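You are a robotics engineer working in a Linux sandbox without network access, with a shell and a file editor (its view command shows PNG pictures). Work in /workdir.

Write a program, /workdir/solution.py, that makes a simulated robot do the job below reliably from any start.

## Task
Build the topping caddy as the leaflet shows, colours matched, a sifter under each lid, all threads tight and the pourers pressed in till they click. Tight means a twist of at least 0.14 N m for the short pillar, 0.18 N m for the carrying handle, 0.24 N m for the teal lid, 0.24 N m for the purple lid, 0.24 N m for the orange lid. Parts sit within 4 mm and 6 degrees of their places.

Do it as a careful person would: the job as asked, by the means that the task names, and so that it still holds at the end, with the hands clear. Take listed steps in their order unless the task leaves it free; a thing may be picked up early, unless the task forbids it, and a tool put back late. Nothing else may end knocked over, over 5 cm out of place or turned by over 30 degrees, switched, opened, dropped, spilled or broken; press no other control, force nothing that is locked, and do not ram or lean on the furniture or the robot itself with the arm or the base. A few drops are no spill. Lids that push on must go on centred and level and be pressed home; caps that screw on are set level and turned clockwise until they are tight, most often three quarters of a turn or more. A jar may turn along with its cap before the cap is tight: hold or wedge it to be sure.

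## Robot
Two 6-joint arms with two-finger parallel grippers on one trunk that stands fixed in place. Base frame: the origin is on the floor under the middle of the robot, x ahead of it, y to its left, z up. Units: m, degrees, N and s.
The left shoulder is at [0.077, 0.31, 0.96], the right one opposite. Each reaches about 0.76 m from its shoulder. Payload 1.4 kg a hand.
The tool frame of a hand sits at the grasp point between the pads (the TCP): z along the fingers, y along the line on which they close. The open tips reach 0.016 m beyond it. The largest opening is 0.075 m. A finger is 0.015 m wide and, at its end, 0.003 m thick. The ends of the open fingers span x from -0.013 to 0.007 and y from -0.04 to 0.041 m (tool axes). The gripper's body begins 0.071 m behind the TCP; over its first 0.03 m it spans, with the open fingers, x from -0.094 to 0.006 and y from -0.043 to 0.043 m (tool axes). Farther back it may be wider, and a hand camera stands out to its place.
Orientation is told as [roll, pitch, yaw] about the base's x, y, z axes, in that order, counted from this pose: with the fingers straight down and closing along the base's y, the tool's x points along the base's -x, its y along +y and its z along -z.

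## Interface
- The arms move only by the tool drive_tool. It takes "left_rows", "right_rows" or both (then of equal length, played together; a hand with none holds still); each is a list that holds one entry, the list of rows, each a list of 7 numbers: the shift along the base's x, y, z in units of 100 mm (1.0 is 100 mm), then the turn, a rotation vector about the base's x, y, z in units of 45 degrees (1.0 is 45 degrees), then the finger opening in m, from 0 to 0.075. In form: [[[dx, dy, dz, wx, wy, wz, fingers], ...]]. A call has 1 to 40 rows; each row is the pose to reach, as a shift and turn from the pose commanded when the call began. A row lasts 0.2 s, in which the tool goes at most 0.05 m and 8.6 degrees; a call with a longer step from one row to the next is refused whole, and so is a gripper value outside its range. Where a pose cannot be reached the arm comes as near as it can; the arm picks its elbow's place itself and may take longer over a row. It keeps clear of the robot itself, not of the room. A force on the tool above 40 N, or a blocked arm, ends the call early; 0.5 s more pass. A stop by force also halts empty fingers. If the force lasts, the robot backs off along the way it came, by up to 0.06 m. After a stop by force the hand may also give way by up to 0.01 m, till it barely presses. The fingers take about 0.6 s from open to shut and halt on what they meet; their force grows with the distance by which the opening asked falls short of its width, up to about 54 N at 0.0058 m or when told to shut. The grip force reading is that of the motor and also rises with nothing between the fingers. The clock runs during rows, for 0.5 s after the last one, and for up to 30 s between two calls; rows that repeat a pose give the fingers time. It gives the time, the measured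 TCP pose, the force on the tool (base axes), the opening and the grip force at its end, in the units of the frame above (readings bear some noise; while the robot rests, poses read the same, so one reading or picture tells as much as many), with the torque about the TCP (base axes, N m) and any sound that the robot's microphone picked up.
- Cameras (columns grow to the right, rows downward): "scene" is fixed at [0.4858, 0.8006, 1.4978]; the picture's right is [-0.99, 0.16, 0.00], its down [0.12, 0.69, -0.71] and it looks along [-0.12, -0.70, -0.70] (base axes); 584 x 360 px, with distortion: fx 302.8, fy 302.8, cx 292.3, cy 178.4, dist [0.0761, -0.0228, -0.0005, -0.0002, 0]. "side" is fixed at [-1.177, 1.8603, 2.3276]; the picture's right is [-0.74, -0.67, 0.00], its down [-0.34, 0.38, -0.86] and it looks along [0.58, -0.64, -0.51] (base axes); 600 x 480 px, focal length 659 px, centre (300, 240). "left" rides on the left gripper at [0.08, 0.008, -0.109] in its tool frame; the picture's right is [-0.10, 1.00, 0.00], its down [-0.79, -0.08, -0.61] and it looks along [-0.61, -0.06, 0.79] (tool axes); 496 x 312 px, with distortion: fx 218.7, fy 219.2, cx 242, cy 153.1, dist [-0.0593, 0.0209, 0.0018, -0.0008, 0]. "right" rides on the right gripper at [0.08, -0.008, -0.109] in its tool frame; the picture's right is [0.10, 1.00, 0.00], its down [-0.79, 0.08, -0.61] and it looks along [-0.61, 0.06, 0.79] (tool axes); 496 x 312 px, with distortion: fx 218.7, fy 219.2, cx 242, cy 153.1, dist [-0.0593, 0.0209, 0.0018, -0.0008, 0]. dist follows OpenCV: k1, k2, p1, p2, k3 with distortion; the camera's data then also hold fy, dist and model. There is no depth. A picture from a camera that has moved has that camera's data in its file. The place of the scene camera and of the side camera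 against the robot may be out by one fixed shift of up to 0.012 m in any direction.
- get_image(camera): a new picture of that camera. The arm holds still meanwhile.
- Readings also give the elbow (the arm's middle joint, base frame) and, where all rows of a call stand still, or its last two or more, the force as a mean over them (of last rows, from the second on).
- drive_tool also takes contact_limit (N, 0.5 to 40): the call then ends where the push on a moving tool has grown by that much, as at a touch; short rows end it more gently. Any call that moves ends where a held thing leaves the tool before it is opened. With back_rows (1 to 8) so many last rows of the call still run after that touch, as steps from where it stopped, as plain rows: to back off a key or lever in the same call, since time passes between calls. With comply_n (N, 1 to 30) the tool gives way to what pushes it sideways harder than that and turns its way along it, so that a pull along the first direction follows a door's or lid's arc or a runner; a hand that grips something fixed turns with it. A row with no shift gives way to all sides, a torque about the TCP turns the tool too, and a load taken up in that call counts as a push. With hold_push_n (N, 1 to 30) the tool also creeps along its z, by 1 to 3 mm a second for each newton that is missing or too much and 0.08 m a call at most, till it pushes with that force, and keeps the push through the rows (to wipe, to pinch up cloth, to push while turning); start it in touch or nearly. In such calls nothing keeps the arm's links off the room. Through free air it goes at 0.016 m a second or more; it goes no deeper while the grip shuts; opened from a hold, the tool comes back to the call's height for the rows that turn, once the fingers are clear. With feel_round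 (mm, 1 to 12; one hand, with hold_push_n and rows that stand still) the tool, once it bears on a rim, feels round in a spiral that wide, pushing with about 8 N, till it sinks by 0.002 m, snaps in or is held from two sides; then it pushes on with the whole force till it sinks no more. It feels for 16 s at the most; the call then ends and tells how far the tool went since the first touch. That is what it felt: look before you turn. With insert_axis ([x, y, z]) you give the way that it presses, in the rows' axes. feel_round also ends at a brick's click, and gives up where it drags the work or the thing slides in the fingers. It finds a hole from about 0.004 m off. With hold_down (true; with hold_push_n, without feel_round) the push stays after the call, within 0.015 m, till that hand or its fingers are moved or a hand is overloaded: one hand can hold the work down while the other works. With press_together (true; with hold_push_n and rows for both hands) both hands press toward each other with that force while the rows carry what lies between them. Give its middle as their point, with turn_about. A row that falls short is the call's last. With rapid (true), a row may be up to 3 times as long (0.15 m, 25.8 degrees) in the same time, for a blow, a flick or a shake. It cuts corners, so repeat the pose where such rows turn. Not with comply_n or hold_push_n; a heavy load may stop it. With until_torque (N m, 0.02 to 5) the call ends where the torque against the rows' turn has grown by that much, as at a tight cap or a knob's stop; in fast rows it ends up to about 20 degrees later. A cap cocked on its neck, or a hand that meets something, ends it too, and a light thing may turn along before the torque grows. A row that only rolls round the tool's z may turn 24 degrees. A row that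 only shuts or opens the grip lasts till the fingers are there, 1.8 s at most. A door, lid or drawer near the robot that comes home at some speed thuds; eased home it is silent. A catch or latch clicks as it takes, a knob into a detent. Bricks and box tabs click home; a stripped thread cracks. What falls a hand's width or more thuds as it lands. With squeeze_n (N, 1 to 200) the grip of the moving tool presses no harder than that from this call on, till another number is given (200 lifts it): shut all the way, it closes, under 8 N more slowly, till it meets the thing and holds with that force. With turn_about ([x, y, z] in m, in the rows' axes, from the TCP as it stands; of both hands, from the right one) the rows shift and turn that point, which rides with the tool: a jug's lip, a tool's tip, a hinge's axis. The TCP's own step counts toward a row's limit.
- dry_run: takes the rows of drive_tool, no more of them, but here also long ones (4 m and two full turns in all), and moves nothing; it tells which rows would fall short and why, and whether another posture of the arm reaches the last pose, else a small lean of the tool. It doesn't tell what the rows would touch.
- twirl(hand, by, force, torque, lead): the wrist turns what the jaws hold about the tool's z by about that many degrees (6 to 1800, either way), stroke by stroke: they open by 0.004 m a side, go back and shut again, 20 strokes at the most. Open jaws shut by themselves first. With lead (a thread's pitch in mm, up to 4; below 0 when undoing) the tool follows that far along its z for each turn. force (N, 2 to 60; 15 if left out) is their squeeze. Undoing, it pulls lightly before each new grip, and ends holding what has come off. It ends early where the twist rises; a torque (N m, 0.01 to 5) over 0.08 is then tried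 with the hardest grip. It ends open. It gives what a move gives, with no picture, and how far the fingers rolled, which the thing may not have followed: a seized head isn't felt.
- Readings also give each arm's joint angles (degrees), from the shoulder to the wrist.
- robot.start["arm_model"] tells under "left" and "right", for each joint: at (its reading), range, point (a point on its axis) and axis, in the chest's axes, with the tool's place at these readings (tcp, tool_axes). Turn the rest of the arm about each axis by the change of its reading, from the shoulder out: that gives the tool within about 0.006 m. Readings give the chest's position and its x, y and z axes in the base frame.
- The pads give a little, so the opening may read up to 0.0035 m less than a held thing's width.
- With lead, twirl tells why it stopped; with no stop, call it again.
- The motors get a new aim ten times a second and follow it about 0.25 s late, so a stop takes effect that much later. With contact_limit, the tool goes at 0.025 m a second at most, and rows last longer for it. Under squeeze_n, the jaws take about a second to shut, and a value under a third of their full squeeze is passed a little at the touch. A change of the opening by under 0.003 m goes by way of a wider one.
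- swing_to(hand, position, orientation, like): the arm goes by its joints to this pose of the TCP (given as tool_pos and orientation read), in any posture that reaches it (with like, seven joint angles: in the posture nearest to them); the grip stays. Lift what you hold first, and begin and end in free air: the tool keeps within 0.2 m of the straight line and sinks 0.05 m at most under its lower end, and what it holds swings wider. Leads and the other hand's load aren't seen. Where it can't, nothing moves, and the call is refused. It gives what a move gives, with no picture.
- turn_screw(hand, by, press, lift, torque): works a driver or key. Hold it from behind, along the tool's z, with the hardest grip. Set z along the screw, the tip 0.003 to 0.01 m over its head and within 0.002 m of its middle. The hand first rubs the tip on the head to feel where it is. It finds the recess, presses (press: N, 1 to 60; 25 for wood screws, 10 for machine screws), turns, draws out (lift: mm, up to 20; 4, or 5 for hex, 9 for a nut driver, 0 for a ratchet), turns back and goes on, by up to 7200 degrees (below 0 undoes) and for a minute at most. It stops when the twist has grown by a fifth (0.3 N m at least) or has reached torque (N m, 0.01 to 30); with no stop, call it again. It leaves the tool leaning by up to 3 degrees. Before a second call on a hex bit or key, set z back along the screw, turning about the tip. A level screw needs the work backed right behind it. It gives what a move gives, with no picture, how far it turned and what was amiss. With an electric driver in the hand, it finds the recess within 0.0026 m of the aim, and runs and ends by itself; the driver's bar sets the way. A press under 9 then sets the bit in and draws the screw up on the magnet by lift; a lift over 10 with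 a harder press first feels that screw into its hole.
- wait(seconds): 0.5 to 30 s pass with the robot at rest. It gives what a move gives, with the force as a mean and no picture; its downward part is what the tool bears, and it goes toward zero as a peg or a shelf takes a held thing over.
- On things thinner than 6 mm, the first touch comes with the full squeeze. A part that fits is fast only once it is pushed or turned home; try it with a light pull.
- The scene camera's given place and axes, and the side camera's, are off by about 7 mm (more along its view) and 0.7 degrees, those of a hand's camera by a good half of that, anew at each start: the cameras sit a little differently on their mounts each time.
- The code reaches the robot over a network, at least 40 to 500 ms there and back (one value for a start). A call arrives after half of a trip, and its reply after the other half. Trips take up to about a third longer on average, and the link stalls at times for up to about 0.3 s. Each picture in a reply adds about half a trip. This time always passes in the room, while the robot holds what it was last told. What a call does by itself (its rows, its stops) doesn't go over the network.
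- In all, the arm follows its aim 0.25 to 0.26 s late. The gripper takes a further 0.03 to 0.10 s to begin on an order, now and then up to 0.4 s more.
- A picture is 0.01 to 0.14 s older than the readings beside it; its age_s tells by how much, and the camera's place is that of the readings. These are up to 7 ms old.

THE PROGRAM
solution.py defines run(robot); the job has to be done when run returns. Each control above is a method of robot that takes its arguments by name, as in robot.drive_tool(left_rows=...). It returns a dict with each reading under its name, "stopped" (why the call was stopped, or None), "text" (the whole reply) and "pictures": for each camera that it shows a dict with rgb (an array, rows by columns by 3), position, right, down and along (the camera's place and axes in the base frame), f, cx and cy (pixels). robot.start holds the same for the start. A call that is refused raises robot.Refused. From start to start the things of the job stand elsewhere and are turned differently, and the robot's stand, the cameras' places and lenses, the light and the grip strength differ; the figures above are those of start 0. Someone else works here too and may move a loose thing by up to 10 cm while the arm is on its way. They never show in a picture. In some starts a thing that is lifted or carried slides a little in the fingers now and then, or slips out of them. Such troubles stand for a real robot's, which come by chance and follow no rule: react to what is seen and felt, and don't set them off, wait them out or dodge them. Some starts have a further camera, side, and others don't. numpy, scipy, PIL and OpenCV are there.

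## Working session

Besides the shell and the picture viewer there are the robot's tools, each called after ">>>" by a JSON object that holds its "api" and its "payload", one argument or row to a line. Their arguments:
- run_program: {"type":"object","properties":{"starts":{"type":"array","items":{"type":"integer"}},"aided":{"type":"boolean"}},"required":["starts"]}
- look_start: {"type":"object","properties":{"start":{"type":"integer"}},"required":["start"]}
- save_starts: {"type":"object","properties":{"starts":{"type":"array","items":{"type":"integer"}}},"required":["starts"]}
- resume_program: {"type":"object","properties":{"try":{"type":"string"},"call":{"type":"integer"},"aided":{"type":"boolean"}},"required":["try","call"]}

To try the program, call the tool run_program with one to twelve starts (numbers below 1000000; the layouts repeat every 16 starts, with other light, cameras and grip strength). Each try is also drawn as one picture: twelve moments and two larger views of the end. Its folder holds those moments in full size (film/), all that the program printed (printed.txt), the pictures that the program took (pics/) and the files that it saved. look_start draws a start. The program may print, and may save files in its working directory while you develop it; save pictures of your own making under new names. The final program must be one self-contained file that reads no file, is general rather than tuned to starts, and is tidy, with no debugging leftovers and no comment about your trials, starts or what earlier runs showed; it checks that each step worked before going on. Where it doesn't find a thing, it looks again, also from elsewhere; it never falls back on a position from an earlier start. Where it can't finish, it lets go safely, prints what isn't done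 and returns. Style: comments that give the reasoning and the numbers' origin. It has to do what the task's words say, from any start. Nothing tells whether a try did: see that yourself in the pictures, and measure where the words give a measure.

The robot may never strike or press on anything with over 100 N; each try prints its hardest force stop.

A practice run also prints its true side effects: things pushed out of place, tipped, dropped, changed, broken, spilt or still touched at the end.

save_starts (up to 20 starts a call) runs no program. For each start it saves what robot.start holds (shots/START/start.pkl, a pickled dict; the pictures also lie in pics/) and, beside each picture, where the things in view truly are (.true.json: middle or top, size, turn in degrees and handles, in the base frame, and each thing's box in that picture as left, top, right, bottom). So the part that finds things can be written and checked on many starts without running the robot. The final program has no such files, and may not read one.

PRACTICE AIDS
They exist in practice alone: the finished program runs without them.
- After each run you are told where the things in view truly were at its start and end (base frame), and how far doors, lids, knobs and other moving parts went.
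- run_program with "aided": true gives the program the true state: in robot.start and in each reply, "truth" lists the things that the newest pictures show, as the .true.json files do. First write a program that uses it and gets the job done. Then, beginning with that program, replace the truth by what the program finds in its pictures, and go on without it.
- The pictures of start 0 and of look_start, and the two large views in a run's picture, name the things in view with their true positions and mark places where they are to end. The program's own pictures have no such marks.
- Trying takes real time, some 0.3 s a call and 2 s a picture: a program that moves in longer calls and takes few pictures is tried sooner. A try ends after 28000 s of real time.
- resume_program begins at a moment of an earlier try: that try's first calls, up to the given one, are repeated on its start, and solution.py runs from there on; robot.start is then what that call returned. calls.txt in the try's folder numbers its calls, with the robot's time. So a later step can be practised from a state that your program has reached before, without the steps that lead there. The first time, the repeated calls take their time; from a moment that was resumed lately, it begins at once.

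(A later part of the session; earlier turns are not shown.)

```bash
cd /workdir; cat src/c_belief.py src/d_arm.py
```

```text
# -------------------------------------------------------------------- belief
# One Kalman filter holds the errors of both arms, of the cameras' mounts and of every part's
# pose. A picture only tells where a part is relative to a camera; the filter shares that out.

class Belief:
    def __init__(self):
        self.cov = np.zeros((0, 0))
        self.owners = []

    def add(self, owner, sigma):
        n, m = len(self.cov), len(sigma)
        self.cov = np.pad(self.cov, (0, m))
        self.cov[n:, n:] = np.diag(np.square(sigma))
        self.owners.append(owner)
        return slice(n, n + m)

    def replace(self, slot, J, sigma):
        """The states in `slot` become J times the old state, plus fresh noise."""
        rows = J @ self.cov
        self.cov[slot, :], self.cov[:, slot] = rows, rows.T
        self.cov[slot, slot] = rows @ J.T + np.diag(np.square(sigma))

    def loosen(self, slot, sigma, axes=np.eye(3)):
        self.cov[slot, slot] += both(axes) @ np.diag(np.square(sigma)) @ both(axes).T

    def correct(self, J, before, found, after):
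        """J times the state had covariance `before`; it was `found`, with covariance `after`."""
        gain = np.linalg.solve(before, J @ self.cov).T
        self.cov -= gain @ (before - after) @ gain.T
        self.cov = (self.cov + self.cov.T) / 2
        step = gain @ found
        for owner in self.owners:
            owner.correct(step[owner.slot])

    def observe(self, J, found, sigma):
        """J times the state was measured as `found`, with independent errors `sigma`."""
        before = J @ self.cov @ J.T + 1e-14 * np.eye(len(J))
        gain = before @ np.linalg.inv(before + np.diag(np.square(sigma)))
        self.correct(J, before, gain @ found, before - gain @ before)


class Body:
    """Something with a pose in the room (`world`) that depends on the filter's state (`jacobian`)."""

    def relative_jacobian(self, other):
        if other is None:
            return self.jacobian()
        return self.jacobian() - lever(self.world()[:3, 3] - other.world()[:3, 3]) @ other.jacobian()


class Frame(Body):
    """An uncertain pose, relative to a parent frame or (parent None) to the room."""

    def __init__(self, belief, parent, local, sigma):
        self.belief, self.parent, self.local = belief, parent, local
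        self.slot = belief.add(self, sigma)

    def correct(self, step):
        self.local = nudged(self.local, step)

    def world(self):
        return self.parent.world() @ self.local if self.parent else self.local

    def jacobian(self):
        """How the pose in the room is nudged by each of the filter's states."""
        if self.parent:
            R = self.parent.world()[:3, :3]
            J = lever(R @ self.local[:3, 3]) @ self.parent.jacobian()
        else:
            R, J = np.eye(3), np.zeros((6, len(self.belief.cov)))
        J[:, self.slot] += both(R)
        return J

    def hand_over(self, parent, sigma):
        """From now on it rides with `parent`; the change may have disturbed it by `sigma`."""
        T = parent.world() if parent else np.eye(4)
        J = both(T[:3, :3].T) @ self.relative_jacobian(parent)
        self.parent, self.local = parent, inverse(T) @ self.world()
        self.belief.replace(self.slot, J, sigma)

    def put(self, parent, local, sigma):
        """Forgets what was known and takes it to be at `local`."""
        self.parent, self.local = parent, local
        self.belief.replace(self.slot, np.zeros((6, len(self.belief.cov))), sigma)


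class Part(Frame):
    def __init__(self, belief, name, shape, foot=TABLE):
        super().__init__(belief, None, pose(), np.zeros(6))
        self.name, self.shape = name, shape
        self.foot = foot        # the height at which it is laid out
        self.seat = None        # once it is built in
        self.fast = False       # once it is screwed or pressed home
        self.known = False
        self.fallen = False     # then it may be lying on its side
        self.sightings = self.misses = 0
        self.tried = []         # the holds that have been used on it in this step

    def middle(self):
        return apply(self.world(), Z * self.shape.height / 2)

    def gaps(self, P):
        """How far points in the room are from it, as seen from above."""
        T = self.world()
        if tilt_of(T) > LYING:
            return self.shape.distance(apply(inverse(T), P * [1, 1, 0] + Z * T[2, 3]))
        return self.shape.footprint(apply(inverse(T), P))

    def bottom(self):
        """The lowest of the parts that this one is built on, or itself."""
        return self.parent.bottom() if isinstance(self.parent, Part) else self

    def carrier(self):
        return self.bottom().parent



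# ----------------------------------------------------------------------- arm

# Link sizes from robot.start['arm_model'].
SHOULDER, SHOULDER_OFFSET, UPPER_ARM, FOREARM, WRIST = np.array([0.06, 0.3, 0]), 0.02, 0.264, (0.245, 0.060), 0.074
WRIST_IN_TOOL = np.array([-0.044, 0, -0.1663])
GEAR = np.array([80, 80, 80, 10, 10, 10.0])     # N m/rad, from the lag of each joint under load
STRAIGHT = 34 * DEG     # with the elbow straighter than this, the hand strays from its readings by up to 15 mm
OPEN = 0.075
# How the true arm differs from its readings, as (usual value, spread). Fitted to camera poses that
# were measured against the parts; this model leaves 0.4 mm and 0.06 degrees unexplained.
ZERO_ERRORS = np.zeros(6), np.array([1.2, 1, 1, 3, 2.5, 2.5]) * DEG
BENDING = np.array([0, .05, .01, .3, .6, 0]) * DEG, np.array([0, .03, .03, .2, .4, 0]) * DEG   # per N m of weight
REST = np.zeros(6), np.array([.06, .06, .08, .1, .1, .1]) * DEG     # new with each REST_RANGE of motion
STAND = np.r_[0, 0, 0, 0, -0.75 * DEG, 0], np.r_[13 * MM, 4 * MM, 4 * MM, 0.3 * DEG, 0.45 * DEG, 0]
REST_RANGE = 15 * DEG
SLACK = np.array([.12, .02, 0, .02, .05, .04]) * DEG    # a joint trails its motor by this much
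FRICTION = np.array([.11, .25, .15, .12, .13, .15]) * DEG   # and the motor trails its command by this much
TURNOVER = 0.08 * DEG       # a smaller step back is not worth reversing a joint for


class Arm(Body):
    """Kinematics of one arm, with what is learned about how its readings err."""

    def __init__(self, belief, side, start):
        self.belief, self.side, self.sign = belief, side, 1 if side == 'left' else -1
        model = start['arm_model'][side]
        self.limits = np.array([r for r, axis in zip(model['range'], model['axis']) if length(axis)]) * DEG
        self.shoulder = start['chest position'] + SHOULDER * [1, self.sign, 1]

        self.errors, sigma = np.hstack([ZERO_ERRORS, BENDING, REST, STAND])
        self.slot = belief.add(self, sigma)
        self.joints, self.slack = np.zeros(6), np.zeros(6)
        self.read(start)
        self.command = self.reading         # the pose that rows are counted from
        self.sense = np.zeros(6)            # from -1 to 1, the way that each joint last moved
        self.sag = np.zeros(6)              # how far the joints hang off their command, friction and load aside
        self.load = 0.0                     # the weight (N) that the hand bears
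        self.aim = min(self.width, OPEN)
        self.held = None                    # the part that it carries
        self.pinch, self.slid = 0.0, False  # if the fingers close farther than this, that part has slid in them
        self.origin = None                  # the hold in which it took that part up, and the part's pose then
        self.in_hand = None                 # the part's pose in the hand as it was taken
        self.whites = []

        # The camera's reported place is the tool reading plus the mount, plus a fixed shift.
        picture = start['pictures'][side]
        axes = squared_up([picture[k] for k in ('right', 'down', 'along')])
        self.mount = pose([0.080, 0.0078 * self.sign, -0.1094], self.reading[:3, :3].T @ axes)
        self.camera_shift = picture['position'] - (self.reading @ self.mount)[:3, 3]
        self.camera = Frame(belief, self, self.mount, np.zeros(6))
        belief.loosen(self.camera.slot, spread(2.5, 5, 0.3, 0.3), self.mount[:3, :3])

    def stand(self):
        return nudged(pose(self.shoulder), self.errors[18:])

    def chain(self, q):
        """Where the tool and the joints truly are at true joint angles q (..., 6)."""
        T, points, _ = self.ideal_chain(q)
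        S = self.stand() @ pose(-self.shoulder)
        return S @ T, apply(S, points)

    def solve(self, T):
        """The true joint angles for true tool poses T (..., 4, 4)."""
        return self.ideal_solve(pose(self.shoulder) @ inverse(self.stand()) @ np.asarray(T))

    def ideal_chain(self, q):
        """Tool poses at joint angles q as the robot reckons them, with each joint's point and axis."""
        q1, q2, q3, q4, q5, q6 = np.moveaxis(q[..., None], -2, 0)
        bearing, fore, pitch = -self.sign * q1, q2 + q3 - np.pi / 2, q2 + q3 + q4 - np.pi

        def turn(a, b, angle):
            return np.cos(angle) * a + np.sin(angle) * b, np.cos(angle) * b - np.sin(angle) * a

        out, side = turn(X, Y, bearing)
        (up3, out3), (up4, out4) = turn(Z, out, fore), turn(Z, out, pitch)
        side5, up5 = turn(side, up4, self.sign * (q5 - np.pi / 2))
        out6, side6 = turn(out4, side5, self.sign * q6)
        p2 = self.shoulder + SHOULDER_OFFSET * out
        p3 = p2 + UPPER_ARM * turn(Z, out, q2)[0]
        p4 = p3 + FOREARM[0] * out3 + FOREARM[1] * up3
        p5 = p4 - WRIST * up4
        T = np.zeros(q.shape[:-1] + (4, 4))
        T[..., :3, :3] = np.stack([-out6, side6, -up5], -1)
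        T[..., :3, 3], T[..., 3, 3] = p5 - T[..., :3, :3] @ WRIST_IN_TOOL, 1
        return (T, np.stack([self.shoulder + 0 * out, p2, p3, p4, p5, p5], -2),
                np.stack([-self.sign * Z + 0 * out, side, side, side, self.sign * out4, self.sign * up5], -2))

    def forward(self, q):
        T, points, axes = self.ideal_chain(q)
        return T, np.vstack([np.cross(axes, T[:3, 3] - points).T, axes.T])

    def ideal_solve(self, T):
        """The reverse of `ideal_chain`, elbow up. Out of reach, the elbow is straight."""
        wrist = T[..., :3, 3] + T[..., :3, :3] @ WRIST_IN_TOOL - self.shoulder
        bearing = np.arctan2(wrist[..., 1], wrist[..., 0])
        c, s, R = np.cos(bearing)[..., None], np.sin(bearing)[..., None], T[..., :3, :3] @ FINGERS_DOWN
        out, side = c * R[..., 0, :] + s * R[..., 1, :], c * R[..., 1, :] - s * R[..., 0, :]
        pitch = np.arctan2(out[..., 2], R[..., 2, 2])
        r = np.hypot(wrist[..., 0], wrist[..., 1]) + WRIST * np.sin(pitch) - SHOULDER_OFFSET
        z = wrist[..., 2] + WRIST * np.cos(pitch)
        fore = np.hypot(*FOREARM)
        bend = np.arccos(np.clip((r * r + z * z - UPPER_ARM ** 2 - fore ** 2) / (2 * UPPER_ARM * fore), -1, 1))
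        q2 = np.arctan2(r, z) - np.arctan2(fore * np.sin(bend), UPPER_ARM + fore * np.cos(bend))
        q3 = bend + np.arctan2(FOREARM[1], FOREARM[0])
        return np.stack([-self.sign * bearing, q2, q3, pitch + np.pi - q2 - q3,
                         np.pi / 2 - self.sign * np.arcsin(np.clip(side[..., 2], -1, 1)),
                         self.sign * np.arctan2(side[..., 0], side[..., 1])], -1)

    def room(self, q):
        """How far true joint angles q, and their readings, are from a limit or a straight elbow."""
        low = np.maximum(self.limits[:, 0], np.r_[-np.inf, -np.inf, STRAIGHT, -np.inf, 10 * DEG, -np.inf])
        pair = np.stack([q, self.as_read(q)])
        return np.minimum(pair - low, self.limits[:, 1] - pair).min((0, -1))

    def error_terms(self, q):
        """True minus read joint angles are this matrix times the joints' errors."""
        T, points, axes = self.ideal_chain(q)
        # Rough masses (kg) at the elbow, the wrist and the palm; the filter learns the scale.
        palm = T[..., :3, 3] + T[..., :3, :3] @ [-0.044, 0, -0.12]
        weight = sum((np.cross(at[..., None, :] - points, -9.8 * kg * Z) * axes).sum(-1) * (np.arange(6) < carriers)
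                     for kg, at, carriers in ((1.2, points[..., 2, :], 2), (1.0, points[..., 3, :], 3), (1.0, palm, 6)))
        one = np.ones_like(q)
        return np.concatenate([one, weight, one], -1)[..., None, :] * np.tile(np.eye(6), 3)

    def as_read(self, q):
        """What the joints read when they truly stand at q."""
        return q - self.error_terms(q - self.errors[:6]) @ self.errors[:18] - self.slack

    def springs(self, q):
        """How far the joints at postures q give way per unit of force and torque about the TCP."""
        T, points, axes = self.chain(q)[0], *self.ideal_chain(q)[1:]
        return np.concatenate([np.cross(axes, T[..., None, :3, 3] - points), axes], -1) / GEAR[:, None]

    def commands(self, postures, wrench):
        """The poses to command so that the arm passes these true postures while the tool exerts `wrench`."""
        senses = []
        for step in np.diff(postures, axis=0, prepend=self.posture()[None]):
            self.sense = np.clip(self.sense + step / TURNOVER, -1, 1)
            senses.append(self.sense)
        lead = (self.springs(postures) @ (wrench + np.r_[Z * self.load, 0, 0, 0])[..., None])[..., 0]
        return self.ideal_chain(self.as_read(postures) + self.slack + self.sag + (FRICTION + SLACK) * senses + lead)[0]

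    def strain(self):
        """How far the joints are held back from their command by something other than friction and load."""
        return (self.ideal_solve(self.command) - self.joints - self.sag - FRICTION * self.sense
                - self.springs(self.posture())[:, 2] * self.load)

    def correct(self, step):
        self.errors = self.errors + step
        self.state = None

    def now(self):
        if self.state is None:
            terms = self.error_terms(self.joints)
            q = self.joints + terms @ self.errors[:18] + self.slack
            T = self.chain(q)[0]
            self.state = T, np.hstack([self.forward(q)[1] @ terms, lever(T[:3, 3] - self.shoulder)]), q
        return self.state

    def world(self):
        return self.now()[0]

    def posture(self):
        return self.now()[2]

    def jacobian(self):
        J = np.zeros((6, len(self.belief.cov)))
        J[:, self.slot] = self.now()[1]
        return J

    def bearing(self, point):
        return np.arctan2(point[1] - self.shoulder[1], point[0] - self.shoulder[0])

    def allow_slip(self, scale):
        """A held part may slide along the pads, mostly downward, and swing between them."""
        swing = lever(self.held.local[:3, 3] - Z * 6 * MM) @ np.r_[0, 0, 0, Y]
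        modes = np.array([np.r_[self.world()[2, :3], 0, 0, 0] * MM, swing * 0.8 * DEG, *np.eye(6)[[0, 2]] * 0.2 * MM])
        self.belief.cov[self.held.slot, self.held.slot] += scale ** 2 * modes.T @ modes

    def read(self, reply):
        roll, pitch, yaw = np.array(reply[self.side + '_orientation']) * DEG
        self.width = reply[self.side + '_grip_width']
        self.note(pose(reply[self.side + '_tool_pos'], rot(Z * yaw) @ rot(Y * pitch) @ rot(X * roll) @ FINGERS_DOWN))

    def note(self, reading):
        """Takes a new tool reading. It is finer than the joint readings, so the joints follow from it."""
        q = self.ideal_solve(reading)
        self.slack = np.clip(self.slack - (q - self.joints), -SLACK, SLACK)
        keep = np.exp(-np.abs(q - self.joints).max() / REST_RANGE)
        if keep < 0.995:
            rest = slice(self.slot.start + 12, self.slot.start + 18)
            self.errors[12:18] *= keep
            self.belief.replace(rest, keep * np.eye(len(self.belief.cov))[rest], np.sqrt(1 - keep ** 2) * REST[1])
        self.reading, self.joints, self.state = reading, q, None

    def note_way(self, commands):
        """The side from which each joint came to its end decides where its slack lies."""
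        way = self.ideal_solve(np.array(commands))
        for q in way - way[-1]:
            self.slack = np.where(np.abs(q) > 1 * DEG, np.sign(q) * SLACK, self.slack)
        self.state = None

    def note_picture(self, picture):
        axes = squared_up([picture[k] for k in ('right', 'down', 'along')])
        self.note(pose(picture['position'] - self.camera_shift, axes) @ inverse(self.mount))
```

```bash
cd /workdir; cat src/e_view.py
```

```text
# -------------------------------------------------------------------- vision

# Hue (degrees), its tolerance and the least saturation of each paint, after white balance.
PAINTS = {'yellow': (44.5, 7, 0.50), 'red': (5, 9, 0.50), 'green': (97, 25, 0.30), 'orange': (23, 7, 0.58),
          'purple': (292, 25, 0.28), 'teal': (181, 20, 0.32), 'wood': (30, 7, 0.28), 'rim': (30, 9, 0.28)}
HOLE, DULL = MATERIALS.index('hole'), MATERIALS.index('dull')
# Paint turns grey where it shines, and steel mirrors anything. Where a part is well expected, such
# pixels count this much; in a search they would let too much pass.
GLOSS = 0.6


def ramp(x, zero, one):
    return np.clip((x - zero) / (one - zero), 0, 1)


def sample(image, uv):
    """Bilinear values of an image at pixel positions of shape (m, n, 2)."""
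    pieces = np.array_split(uv.astype(np.float32), uv.shape[1] // 30000 + 1, 1)     # remap's size limit
    return np.hstack([cv2.remap(image, p, None, cv2.INTER_LINEAR, borderMode=cv2.BORDER_REPLICATE) for p in pieces])


class Fit:
    """A model laid on a picture: how it had to be nudged, and how much of its outline agreed."""

    def __init__(self, nudge=None, before=None, after=None, matched=0, shown=0, tint=0.0):
        self.nudge, self.before, self.after, self.matched, self.shown = nudge, before, after, matched, shown
        self.share = matched / max(shown, 1)
        self.tint = tint        # the share that agreed in its colour too

    def surprise(self):
        """The nudge, in standard deviations of what was expected."""
        return np.sqrt(self.nudge @ np.linalg.solve(self.before, self.nudge))


class View:
    """One picture, with the means to fit the parts' outlines to it."""

    def __init__(self, picture, camera, whites):
        self.camera = camera
        self.focal = np.array([picture['f'], picture['fy']])
        self.centre = np.array([picture['cx'], picture['cy']])
        self.lens = np.array(picture['dist'], float)
        rgb = picture['rgb'].astype(np.float32)
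        self.size = np.array(rgb.shape[1::-1])
        # The bright, pale pixels are mostly the white bench. `whites` gathers them over a camera's pictures.
        value = rgb.max(2)
        pale = (rgb.min(2) > 0.7 * value) & (value > np.percentile(value, 75))
        if pale.mean() > 0.05 or not whites:
            whites.append(np.median(rgb[pale], 0))
        self.rgb = rgb / np.median(whites, 0).astype(np.float32)
        self.soft = cv2.GaussianBlur(self.rgb, (0, 0), 1.2)
        self.hsv = cv2.split(cv2.cvtColor(cv2.GaussianBlur(self.rgb, (0, 0), 0.6), cv2.COLOR_RGB2HSV))
        # How much darker a pixel is than what lies round it, where that is so in every direction.
        grey = np.log(cv2.GaussianBlur(self.rgb.mean(2), (0, 0), 1.0) + 0.05)
        self.dip = np.min([cv2.morphologyEx(grey, cv2.MORPH_BLACKHAT, k.astype(np.uint8))
                           for k in (np.ones((1, 11)), np.ones((11, 1)), np.eye(9), np.eye(9)[::-1])], 0)
        self.maps = {}

    def likeness(self, material):
        """For each pixel, from 0 to 1, how well it could be that material."""
        if material not in self.maps:
            hue, saturation, value = self.hsv
            if material in PAINTS:
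                middle, tolerance, least = PAINTS[material]
                like = ramp(np.abs(wrap(hue - middle, 360)), 1.6 * tolerance, 0.7 * tolerance)
                like *= ramp(saturation, least - 0.12, least) * ramp(value, 0.05, 0.12)
                if material == 'wood':
                    like *= ramp(saturation, 0.68, 0.56)
            elif material == 'steel':
                like = ramp(saturation, 0.5, 0.3) * ramp(value, 0.3, 0.45)
            elif material == 'dull':
                like = np.zeros_like(hue)
            elif material == 'hole':
                like = ramp(self.dip, 0.01, 0.08) * ramp(cv2.GaussianBlur(saturation, (0, 0), 2), 0.45, 0.3)
            else:
                like = ramp(saturation, 0.4, 0.25) * ramp(value, 0.62, 0.45)
            self.maps[material] = like.astype(np.float32)
        return self.maps[material]

    def like_at(self, material, uv, gloss=0.0):
        like = np.zeros(uv.shape[:2], np.float32)
        for m in np.unique(material):
            name, at = MATERIALS[m], uv[material == m]
            shiny = ramp(sample(self.hsv[1], at), 0.5, 0.3) if name in OILS + SPICES else name in ('steel', 'dull')
            like[material == m] = np.maximum(sample(self.likeness(name), at), gloss * shiny)
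        return like

    def pixels(self, P):
        """Where points in the room (..., 3) show, and which of them are in the picture."""
        C = self.camera.world()
        Q = (P - C[:3, 3]) @ C[:3, :3]
        xy = Q[..., :2] / np.maximum(Q[..., 2:], 1e-3)
        r2 = np.minimum((xy ** 2).sum(-1, keepdims=True), 4)
        k1, k2, p1, p2, k3 = self.lens
        gain, tangential = 1 + r2 * (k1 + r2 * (k2 + r2 * k3)), np.array([p2, p1])
        uv = self.centre + self.focal * (xy * (gain + 2 * xy @ tangential[:, None]) + tangential * r2)
        return uv, (Q[..., 2] > 0.02) & (r2[..., 0] < 4) & ((uv > 3) & (uv < self.size - 4)).all(-1)

    def project(self, P):
        """As `pixels`, with the derivatives of the pixels by the points in between."""
        uv, inside = self.pixels(P)
        return uv, np.stack([self.pixels(P + 1e-5 * axis)[0] - uv for axis in (X, Y, Z)], 2) / 1e-5, inside

    def rays(self, step):
        """A grid of pixels and their directions in the room."""
        uv = np.mgrid[2:self.size[0] - 2:step, 2:self.size[1] - 2:step].reshape(2, -1).T.astype(float)
        xy = cv2.undistortPoints((uv - self.centre)[:, None] / self.focal, np.eye(3), self.lens)[:, 0]
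        return uv, unit(np.c_[xy, np.ones(len(xy))]) @ self.camera.world()[:3, :3].T

    def edge_score(self, at, normal, material, gloss=0.0):
        """From 0 to 1, how well the pixels `at` (n, m, 2) could be the edge of that material (n)."""
        inner, outer = at - 2 * normal, at + 2 * normal
        contrast = np.linalg.norm(sample(self.soft, inner) - sample(self.soft, outer), axis=2)
        score = contrast / (contrast + 0.15) * self.like_at(material, inner, gloss)
        if (material == HOLE).any():
            score[material == HOLE] = 3 * sample(self.likeness('hole'), at[material == HOLE])
        return score * ((at > 0) & (at < self.size)).all(2)

    def guesses(self, shape, lying, floor, free, screens):
        """Rough poses, best first, at which a part could stand or lie. `free` tells where there is room for it."""
        eye = self.camera.world()[:3, 3]
        uv, rays = self.rays(5 if shape.radius > 0.1 else 1 if shape is SIFTER else 2)
        P = eye + rays * (floor + (shape.radius if lying else shape.anchor) - eye[2]) / np.minimum(rays[:, 2:], -0.2)
        like = self.likeness(shape.material)
        if shape.material == 'steel':       # as pale as the bench, but not as even
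            like = like * (cv2.blur(np.abs(cv2.Laplacian(self.soft[..., 1], -1)), (9, 9)) > 0.004)
        near = np.linalg.norm(P - eye, axis=1) < 0.25 + 5 * shape.size       # farther off it is too small to be sure of
        keep = near & (rays[:, 2] < -0.3) & (sample(like if shape is SIFTER else cv2.blur(like, (5, 5)), uv[None])[0] > 0.4)
        keep[keep] = free(P[keep]) & ~hidden(screens, eye, P[keep])
        P = P[keep]
        if not len(P):
            return []
        if lying:       # from one stance to the next, its far end moves by 6 mm
            step = 6 * MM / max(shape.anchor, shape.height - shape.anchor)
            stances = [on_its_side(yaw) for yaw in np.arange(0, 2 * np.pi, step)]
        else:
            stances = [rot(Z * yaw) for yaw in (np.arange(0, shape.symmetry, 7.5 * DEG) if shape.probes else [0])]
        judge = self.probe_scores if shape.probes else self.outline_scores
        scores = np.array([judge(shape, P - R[:, 2] * shape.anchor, R) for R in stances])
        score, found = scores.max(0), []
        while len(found) < 4 and score.max() > (0.55 if shape.probes else 0.2):
            i = np.argmax(score)
            R = stances[np.argmax(scores[:, i])]
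            found.append(pose(P[i] - R[:, 2] * shape.anchor, R))
            score[np.linalg.norm(P - P[i], axis=1) < min(0.8 * shape.radius, 0.03)] = 0
        return found

    def probe_scores(self, shape, P, R):
        """Scores each place, for a part with the axes R, by the colours at its probes."""
        uv, inside = self.pixels(P + np.array([R @ point for point, _, _ in shape.probes])[:, None])
        agree = [1 - np.abs(wanted - sample(self.likeness(material), at[None])[0]) for at, (_, material, wanted) in zip(uv, shape.probes)]
        return (inside * agree).mean(0)

    def outline_scores(self, shape, P, R):
        """Scores each place, for a part with the axes R, by its outline. That hardly changes within 6 cm."""
        score, cells = np.zeros(len(P)), np.round(P[:, :2] / 0.06) @ [1, 1j]
        for cell in np.unique(cells):
            i = cells == cell
            edges = shape.edges((self.camera.world()[:3, 3] - P[i].mean(0)) @ R)
            keep = np.flatnonzero(edges[3] != DULL)
            points, _, outward, material = (a[keep[::len(keep) // 36 + 1]] for a in edges)
            if len(points):
                at, beyond = (self.pixels(P[i] + (Q @ R.T)[:, None])[0] for Q in (points, points + 1e-3 * outward))
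                score[i] = self.edge_score(at, unit(beyond - at), material).mean(0)
        return score

    def outline(self, edges, T, screens, gloss=0.0):
        """The visible edge samples of a model at pose T: pixels, normals, motion per nudge, materials."""
        P, tangent, outward, material = edges(apply(inverse(T), self.camera.world()[:3, 3]))
        P = apply(T, P)
        uv, slope, keep = self.project(P)
        keep &= (material != DULL) | (gloss > 0)
        keep[keep] = ~hidden(screens, self.camera.world()[:3, 3], P[keep])
        along = np.einsum('nij,nj->ni', slope, tangent @ T[:3, :3].T)
        # Samples that crowd closer than 2.5 pixels would only repeat each other.
        density = np.minimum(1, np.linalg.norm(along, axis=1) * EDGE_STEP / 2.5)
        keep &= np.diff(np.floor(np.cumsum(density)), prepend=0) > 0
        P, uv, slope, along, outward = P[keep], uv[keep], slope[keep], unit(along[keep]), outward[keep]
        normal = along[:, ::-1] * [1, -1]
        normal *= np.sign(np.einsum('ni,nij,nj->n', normal, slope, outward @ T[:3, :3].T))[:, None]
        motion = np.concatenate([slope, np.cross((P - T[:3, 3])[:, None], slope)], 2)
        self.points = apply(inverse(T), P), tangent[keep]  # DEV
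        return uv, normal, motion, material[keep]

    def search(self, outline, cov, gloss):
        """The likeliest nudge within `cov`, by random trials that close in on the best so far."""
        pick = slice(None, None, len(outline[0]) // 120 + 1)
        uv, normal, motion, material = (a[pick] for a in outline)
        root = np.linalg.cholesky(cov)
        random = np.random.default_rng(0)
        best = np.zeros(6)
        for count, width in ((1500, 1.3), (400, 0.6), (300, 0.35), (200, 0.2), (200, 0.1)):
            trials = best + width * random.normal(size=(count, 6)) * (np.arange(count) > 0)[:, None]
            at = uv[:, None] + np.einsum('nij,mj->nmi', motion @ root, trials)
            score = self.edge_score(at, normal[:, None], material, gloss).mean(0)
            best = trials[np.argmax(score - 0.002 * (trials ** 2).sum(1))]
        return root @ best

    def edge_offsets(self, outline, reach, gloss=0.0):
        """For each sample, how far along its normal the picture's edge lies, and how clear that is."""
        uv, normal, _, material = outline
        s = np.arange(-reach - 2.5, reach + 2.6, 0.5)
        at = uv[:, None] + s[:, None] * normal[:, None]
        along = normal[:, None, ::-1] * [1, -1]
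        colours = sum(sample(self.rgb, at + k * along) for k in (-0.8, 0, 0.8)) / 3
        step = np.linalg.norm(colours[:, 4:] - colours[:, :-4], axis=2)[:, 2:-2]
        like, dots = self.like_at(material, at[:, 1:-9], gloss), material == HOLE
        if dots.any():      # for these it is the darkest place that counts
            dark = -cv2.GaussianBlur(colours[dots].mean(2), (0, 0), 2, sigmaY=0.01)[:, 4:-4]
            step[dots], like[dots] = 0.3 + dark - dark.min(1, keepdims=True), sample(self.likeness('hole'), at[dots, 5:-5])
        before, here, after = step[:, :-2], step[:, 1:-1], step[:, 2:]
        s = s[5:-5]
        clear = (here >= before) & (here > after) & (here > 0.035)
        clear = clear * here / (here + 0.12) * like
        i, k = np.arange(len(uv)), np.argmax(clear * np.exp(-0.5 * (1.3 * s / reach) ** 2), 1)
        peak = 0.5 * (before - after)[i, k] / np.minimum((before - 2 * here + after)[i, k], -1e-6)
        return s[k] + 0.5 * np.clip(peak, -1, 1), clear[i, k]

    def bias(self, T, size):
        """Shading and rounded corners bias any one view. An outline is off by a quarter pixel, and the model
        by 0.3 mm; the distance, which follows from the size in the picture, suffers most (6 mm for a lid)."""
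        ray = T[:3, 3] - self.camera.world()[:3, 3]
        across = 0.001 * length(ray)
        scale = (0.3 * MM + across) / size * (1 + (40 * MM / size) ** 2)
        cov = np.diag(np.square([across] * 3 + [scale / 2] * 3))
        cov[:3, :3] += np.outer(ray, ray) * scale ** 2
        return cov

    def fit(self, edges, size, T, cov, screens, gloss=0.0):
        """Lays a model on the picture. T is where it is expected, `cov` how far that may be off."""
        cov = cov + self.bias(T, size)
        outline = self.outline(edges, T, screens, gloss)
        if len(outline[0]) < 10:
            return Fit()
        across = np.einsum('ni,nij->nj', outline[1], outline[2])
        wide = np.sqrt(((across @ cov) * across).sum(1).mean()) > 1.2       # pixels
        starts = [self.search(outline, cov, gloss)] if wide else []
        if gloss or not wide:
            starts.append(np.zeros(6))
        fits = [self.refine(edges, T, cov, screens, gloss, start) for start in starts]
        return max(fits, key=lambda fit: fit.share - min(0.015 * fit.surprise() ** 2, 0.12) if fit.shown else -1)

    def refine(self, edges, T, cov, screens, gloss, start):
        """Draws the model, nudged by `start`, to the nearest edges in the picture."""
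        d = np.r_[start, 0]     # the nudge, and a swelling of the whole outline in pixels
        prior = np.linalg.inv(np.pad(cov, (0, 1)) + np.diag([0] * 6 + [0.15 ** 2]))
        for reach in (4, 2.5, 2):
            uv, normal, motion, material = outline = self.outline(edges, nudged(T, d), screens, gloss)
            if len(uv) < 10:
                return Fit()
            offset, clear = self.edge_offsets(outline, reach, gloss)
            dots = (material == HOLE) & ((material == HOLE).sum() >= 16)
            # A sifter's dots are sure, while its outline comes and goes. An edge is good to 0.3 pixels.
            trust = np.where(dots == dots.any(), clear, 0.3 * clear) / 0.3 ** 2
            A = np.c_[np.einsum('ni,nij->nj', normal, motion), np.ones(len(uv))]
            target = offset + A[:, :6] @ d[:6]
            for scale in (reach / 2, reach / 3, reach / 4, reach / 4):
                weight = trust / (1 + ((target - A @ d) / scale) ** 2) ** 2
                information = prior + (A.T * weight) @ A
                d = np.linalg.solve(information, (A.T * weight) @ target)
        matched = (np.abs(target - A @ d) < 1) & (clear > 0.12)
        tinted = matched & (dots | (self.like_at(material, (uv - 4 * normal)[:, None])[:, 0] > 0.3))
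        if dots.any() and (not gloss or matched[dots].mean() > matched.mean()):
            matched, tinted = matched[dots], tinted[dots]
        return Fit(d[:6], cov, np.linalg.inv(information)[:6, :6], int(matched.sum()), len(matched), tinted.mean())


def hidden(screens, eye, P):
    """Which points lie behind one of the screens: (solid, inverse pose, centre, size, margin)."""
    out = np.zeros(len(P), bool)
    ray = P - eye
    for solid, back, centre, size, margin in screens:
        t = np.clip(ray @ (centre - eye) / (ray ** 2).sum(1), 0, 1)
        near = ~out & (((eye + t[:, None] * ray - centre) ** 2).sum(1) < (size + margin) ** 2)
        if near.any():
            out[near] = solid.hides(apply(back, eye), apply(back, P[near]), margin)
    return out
```

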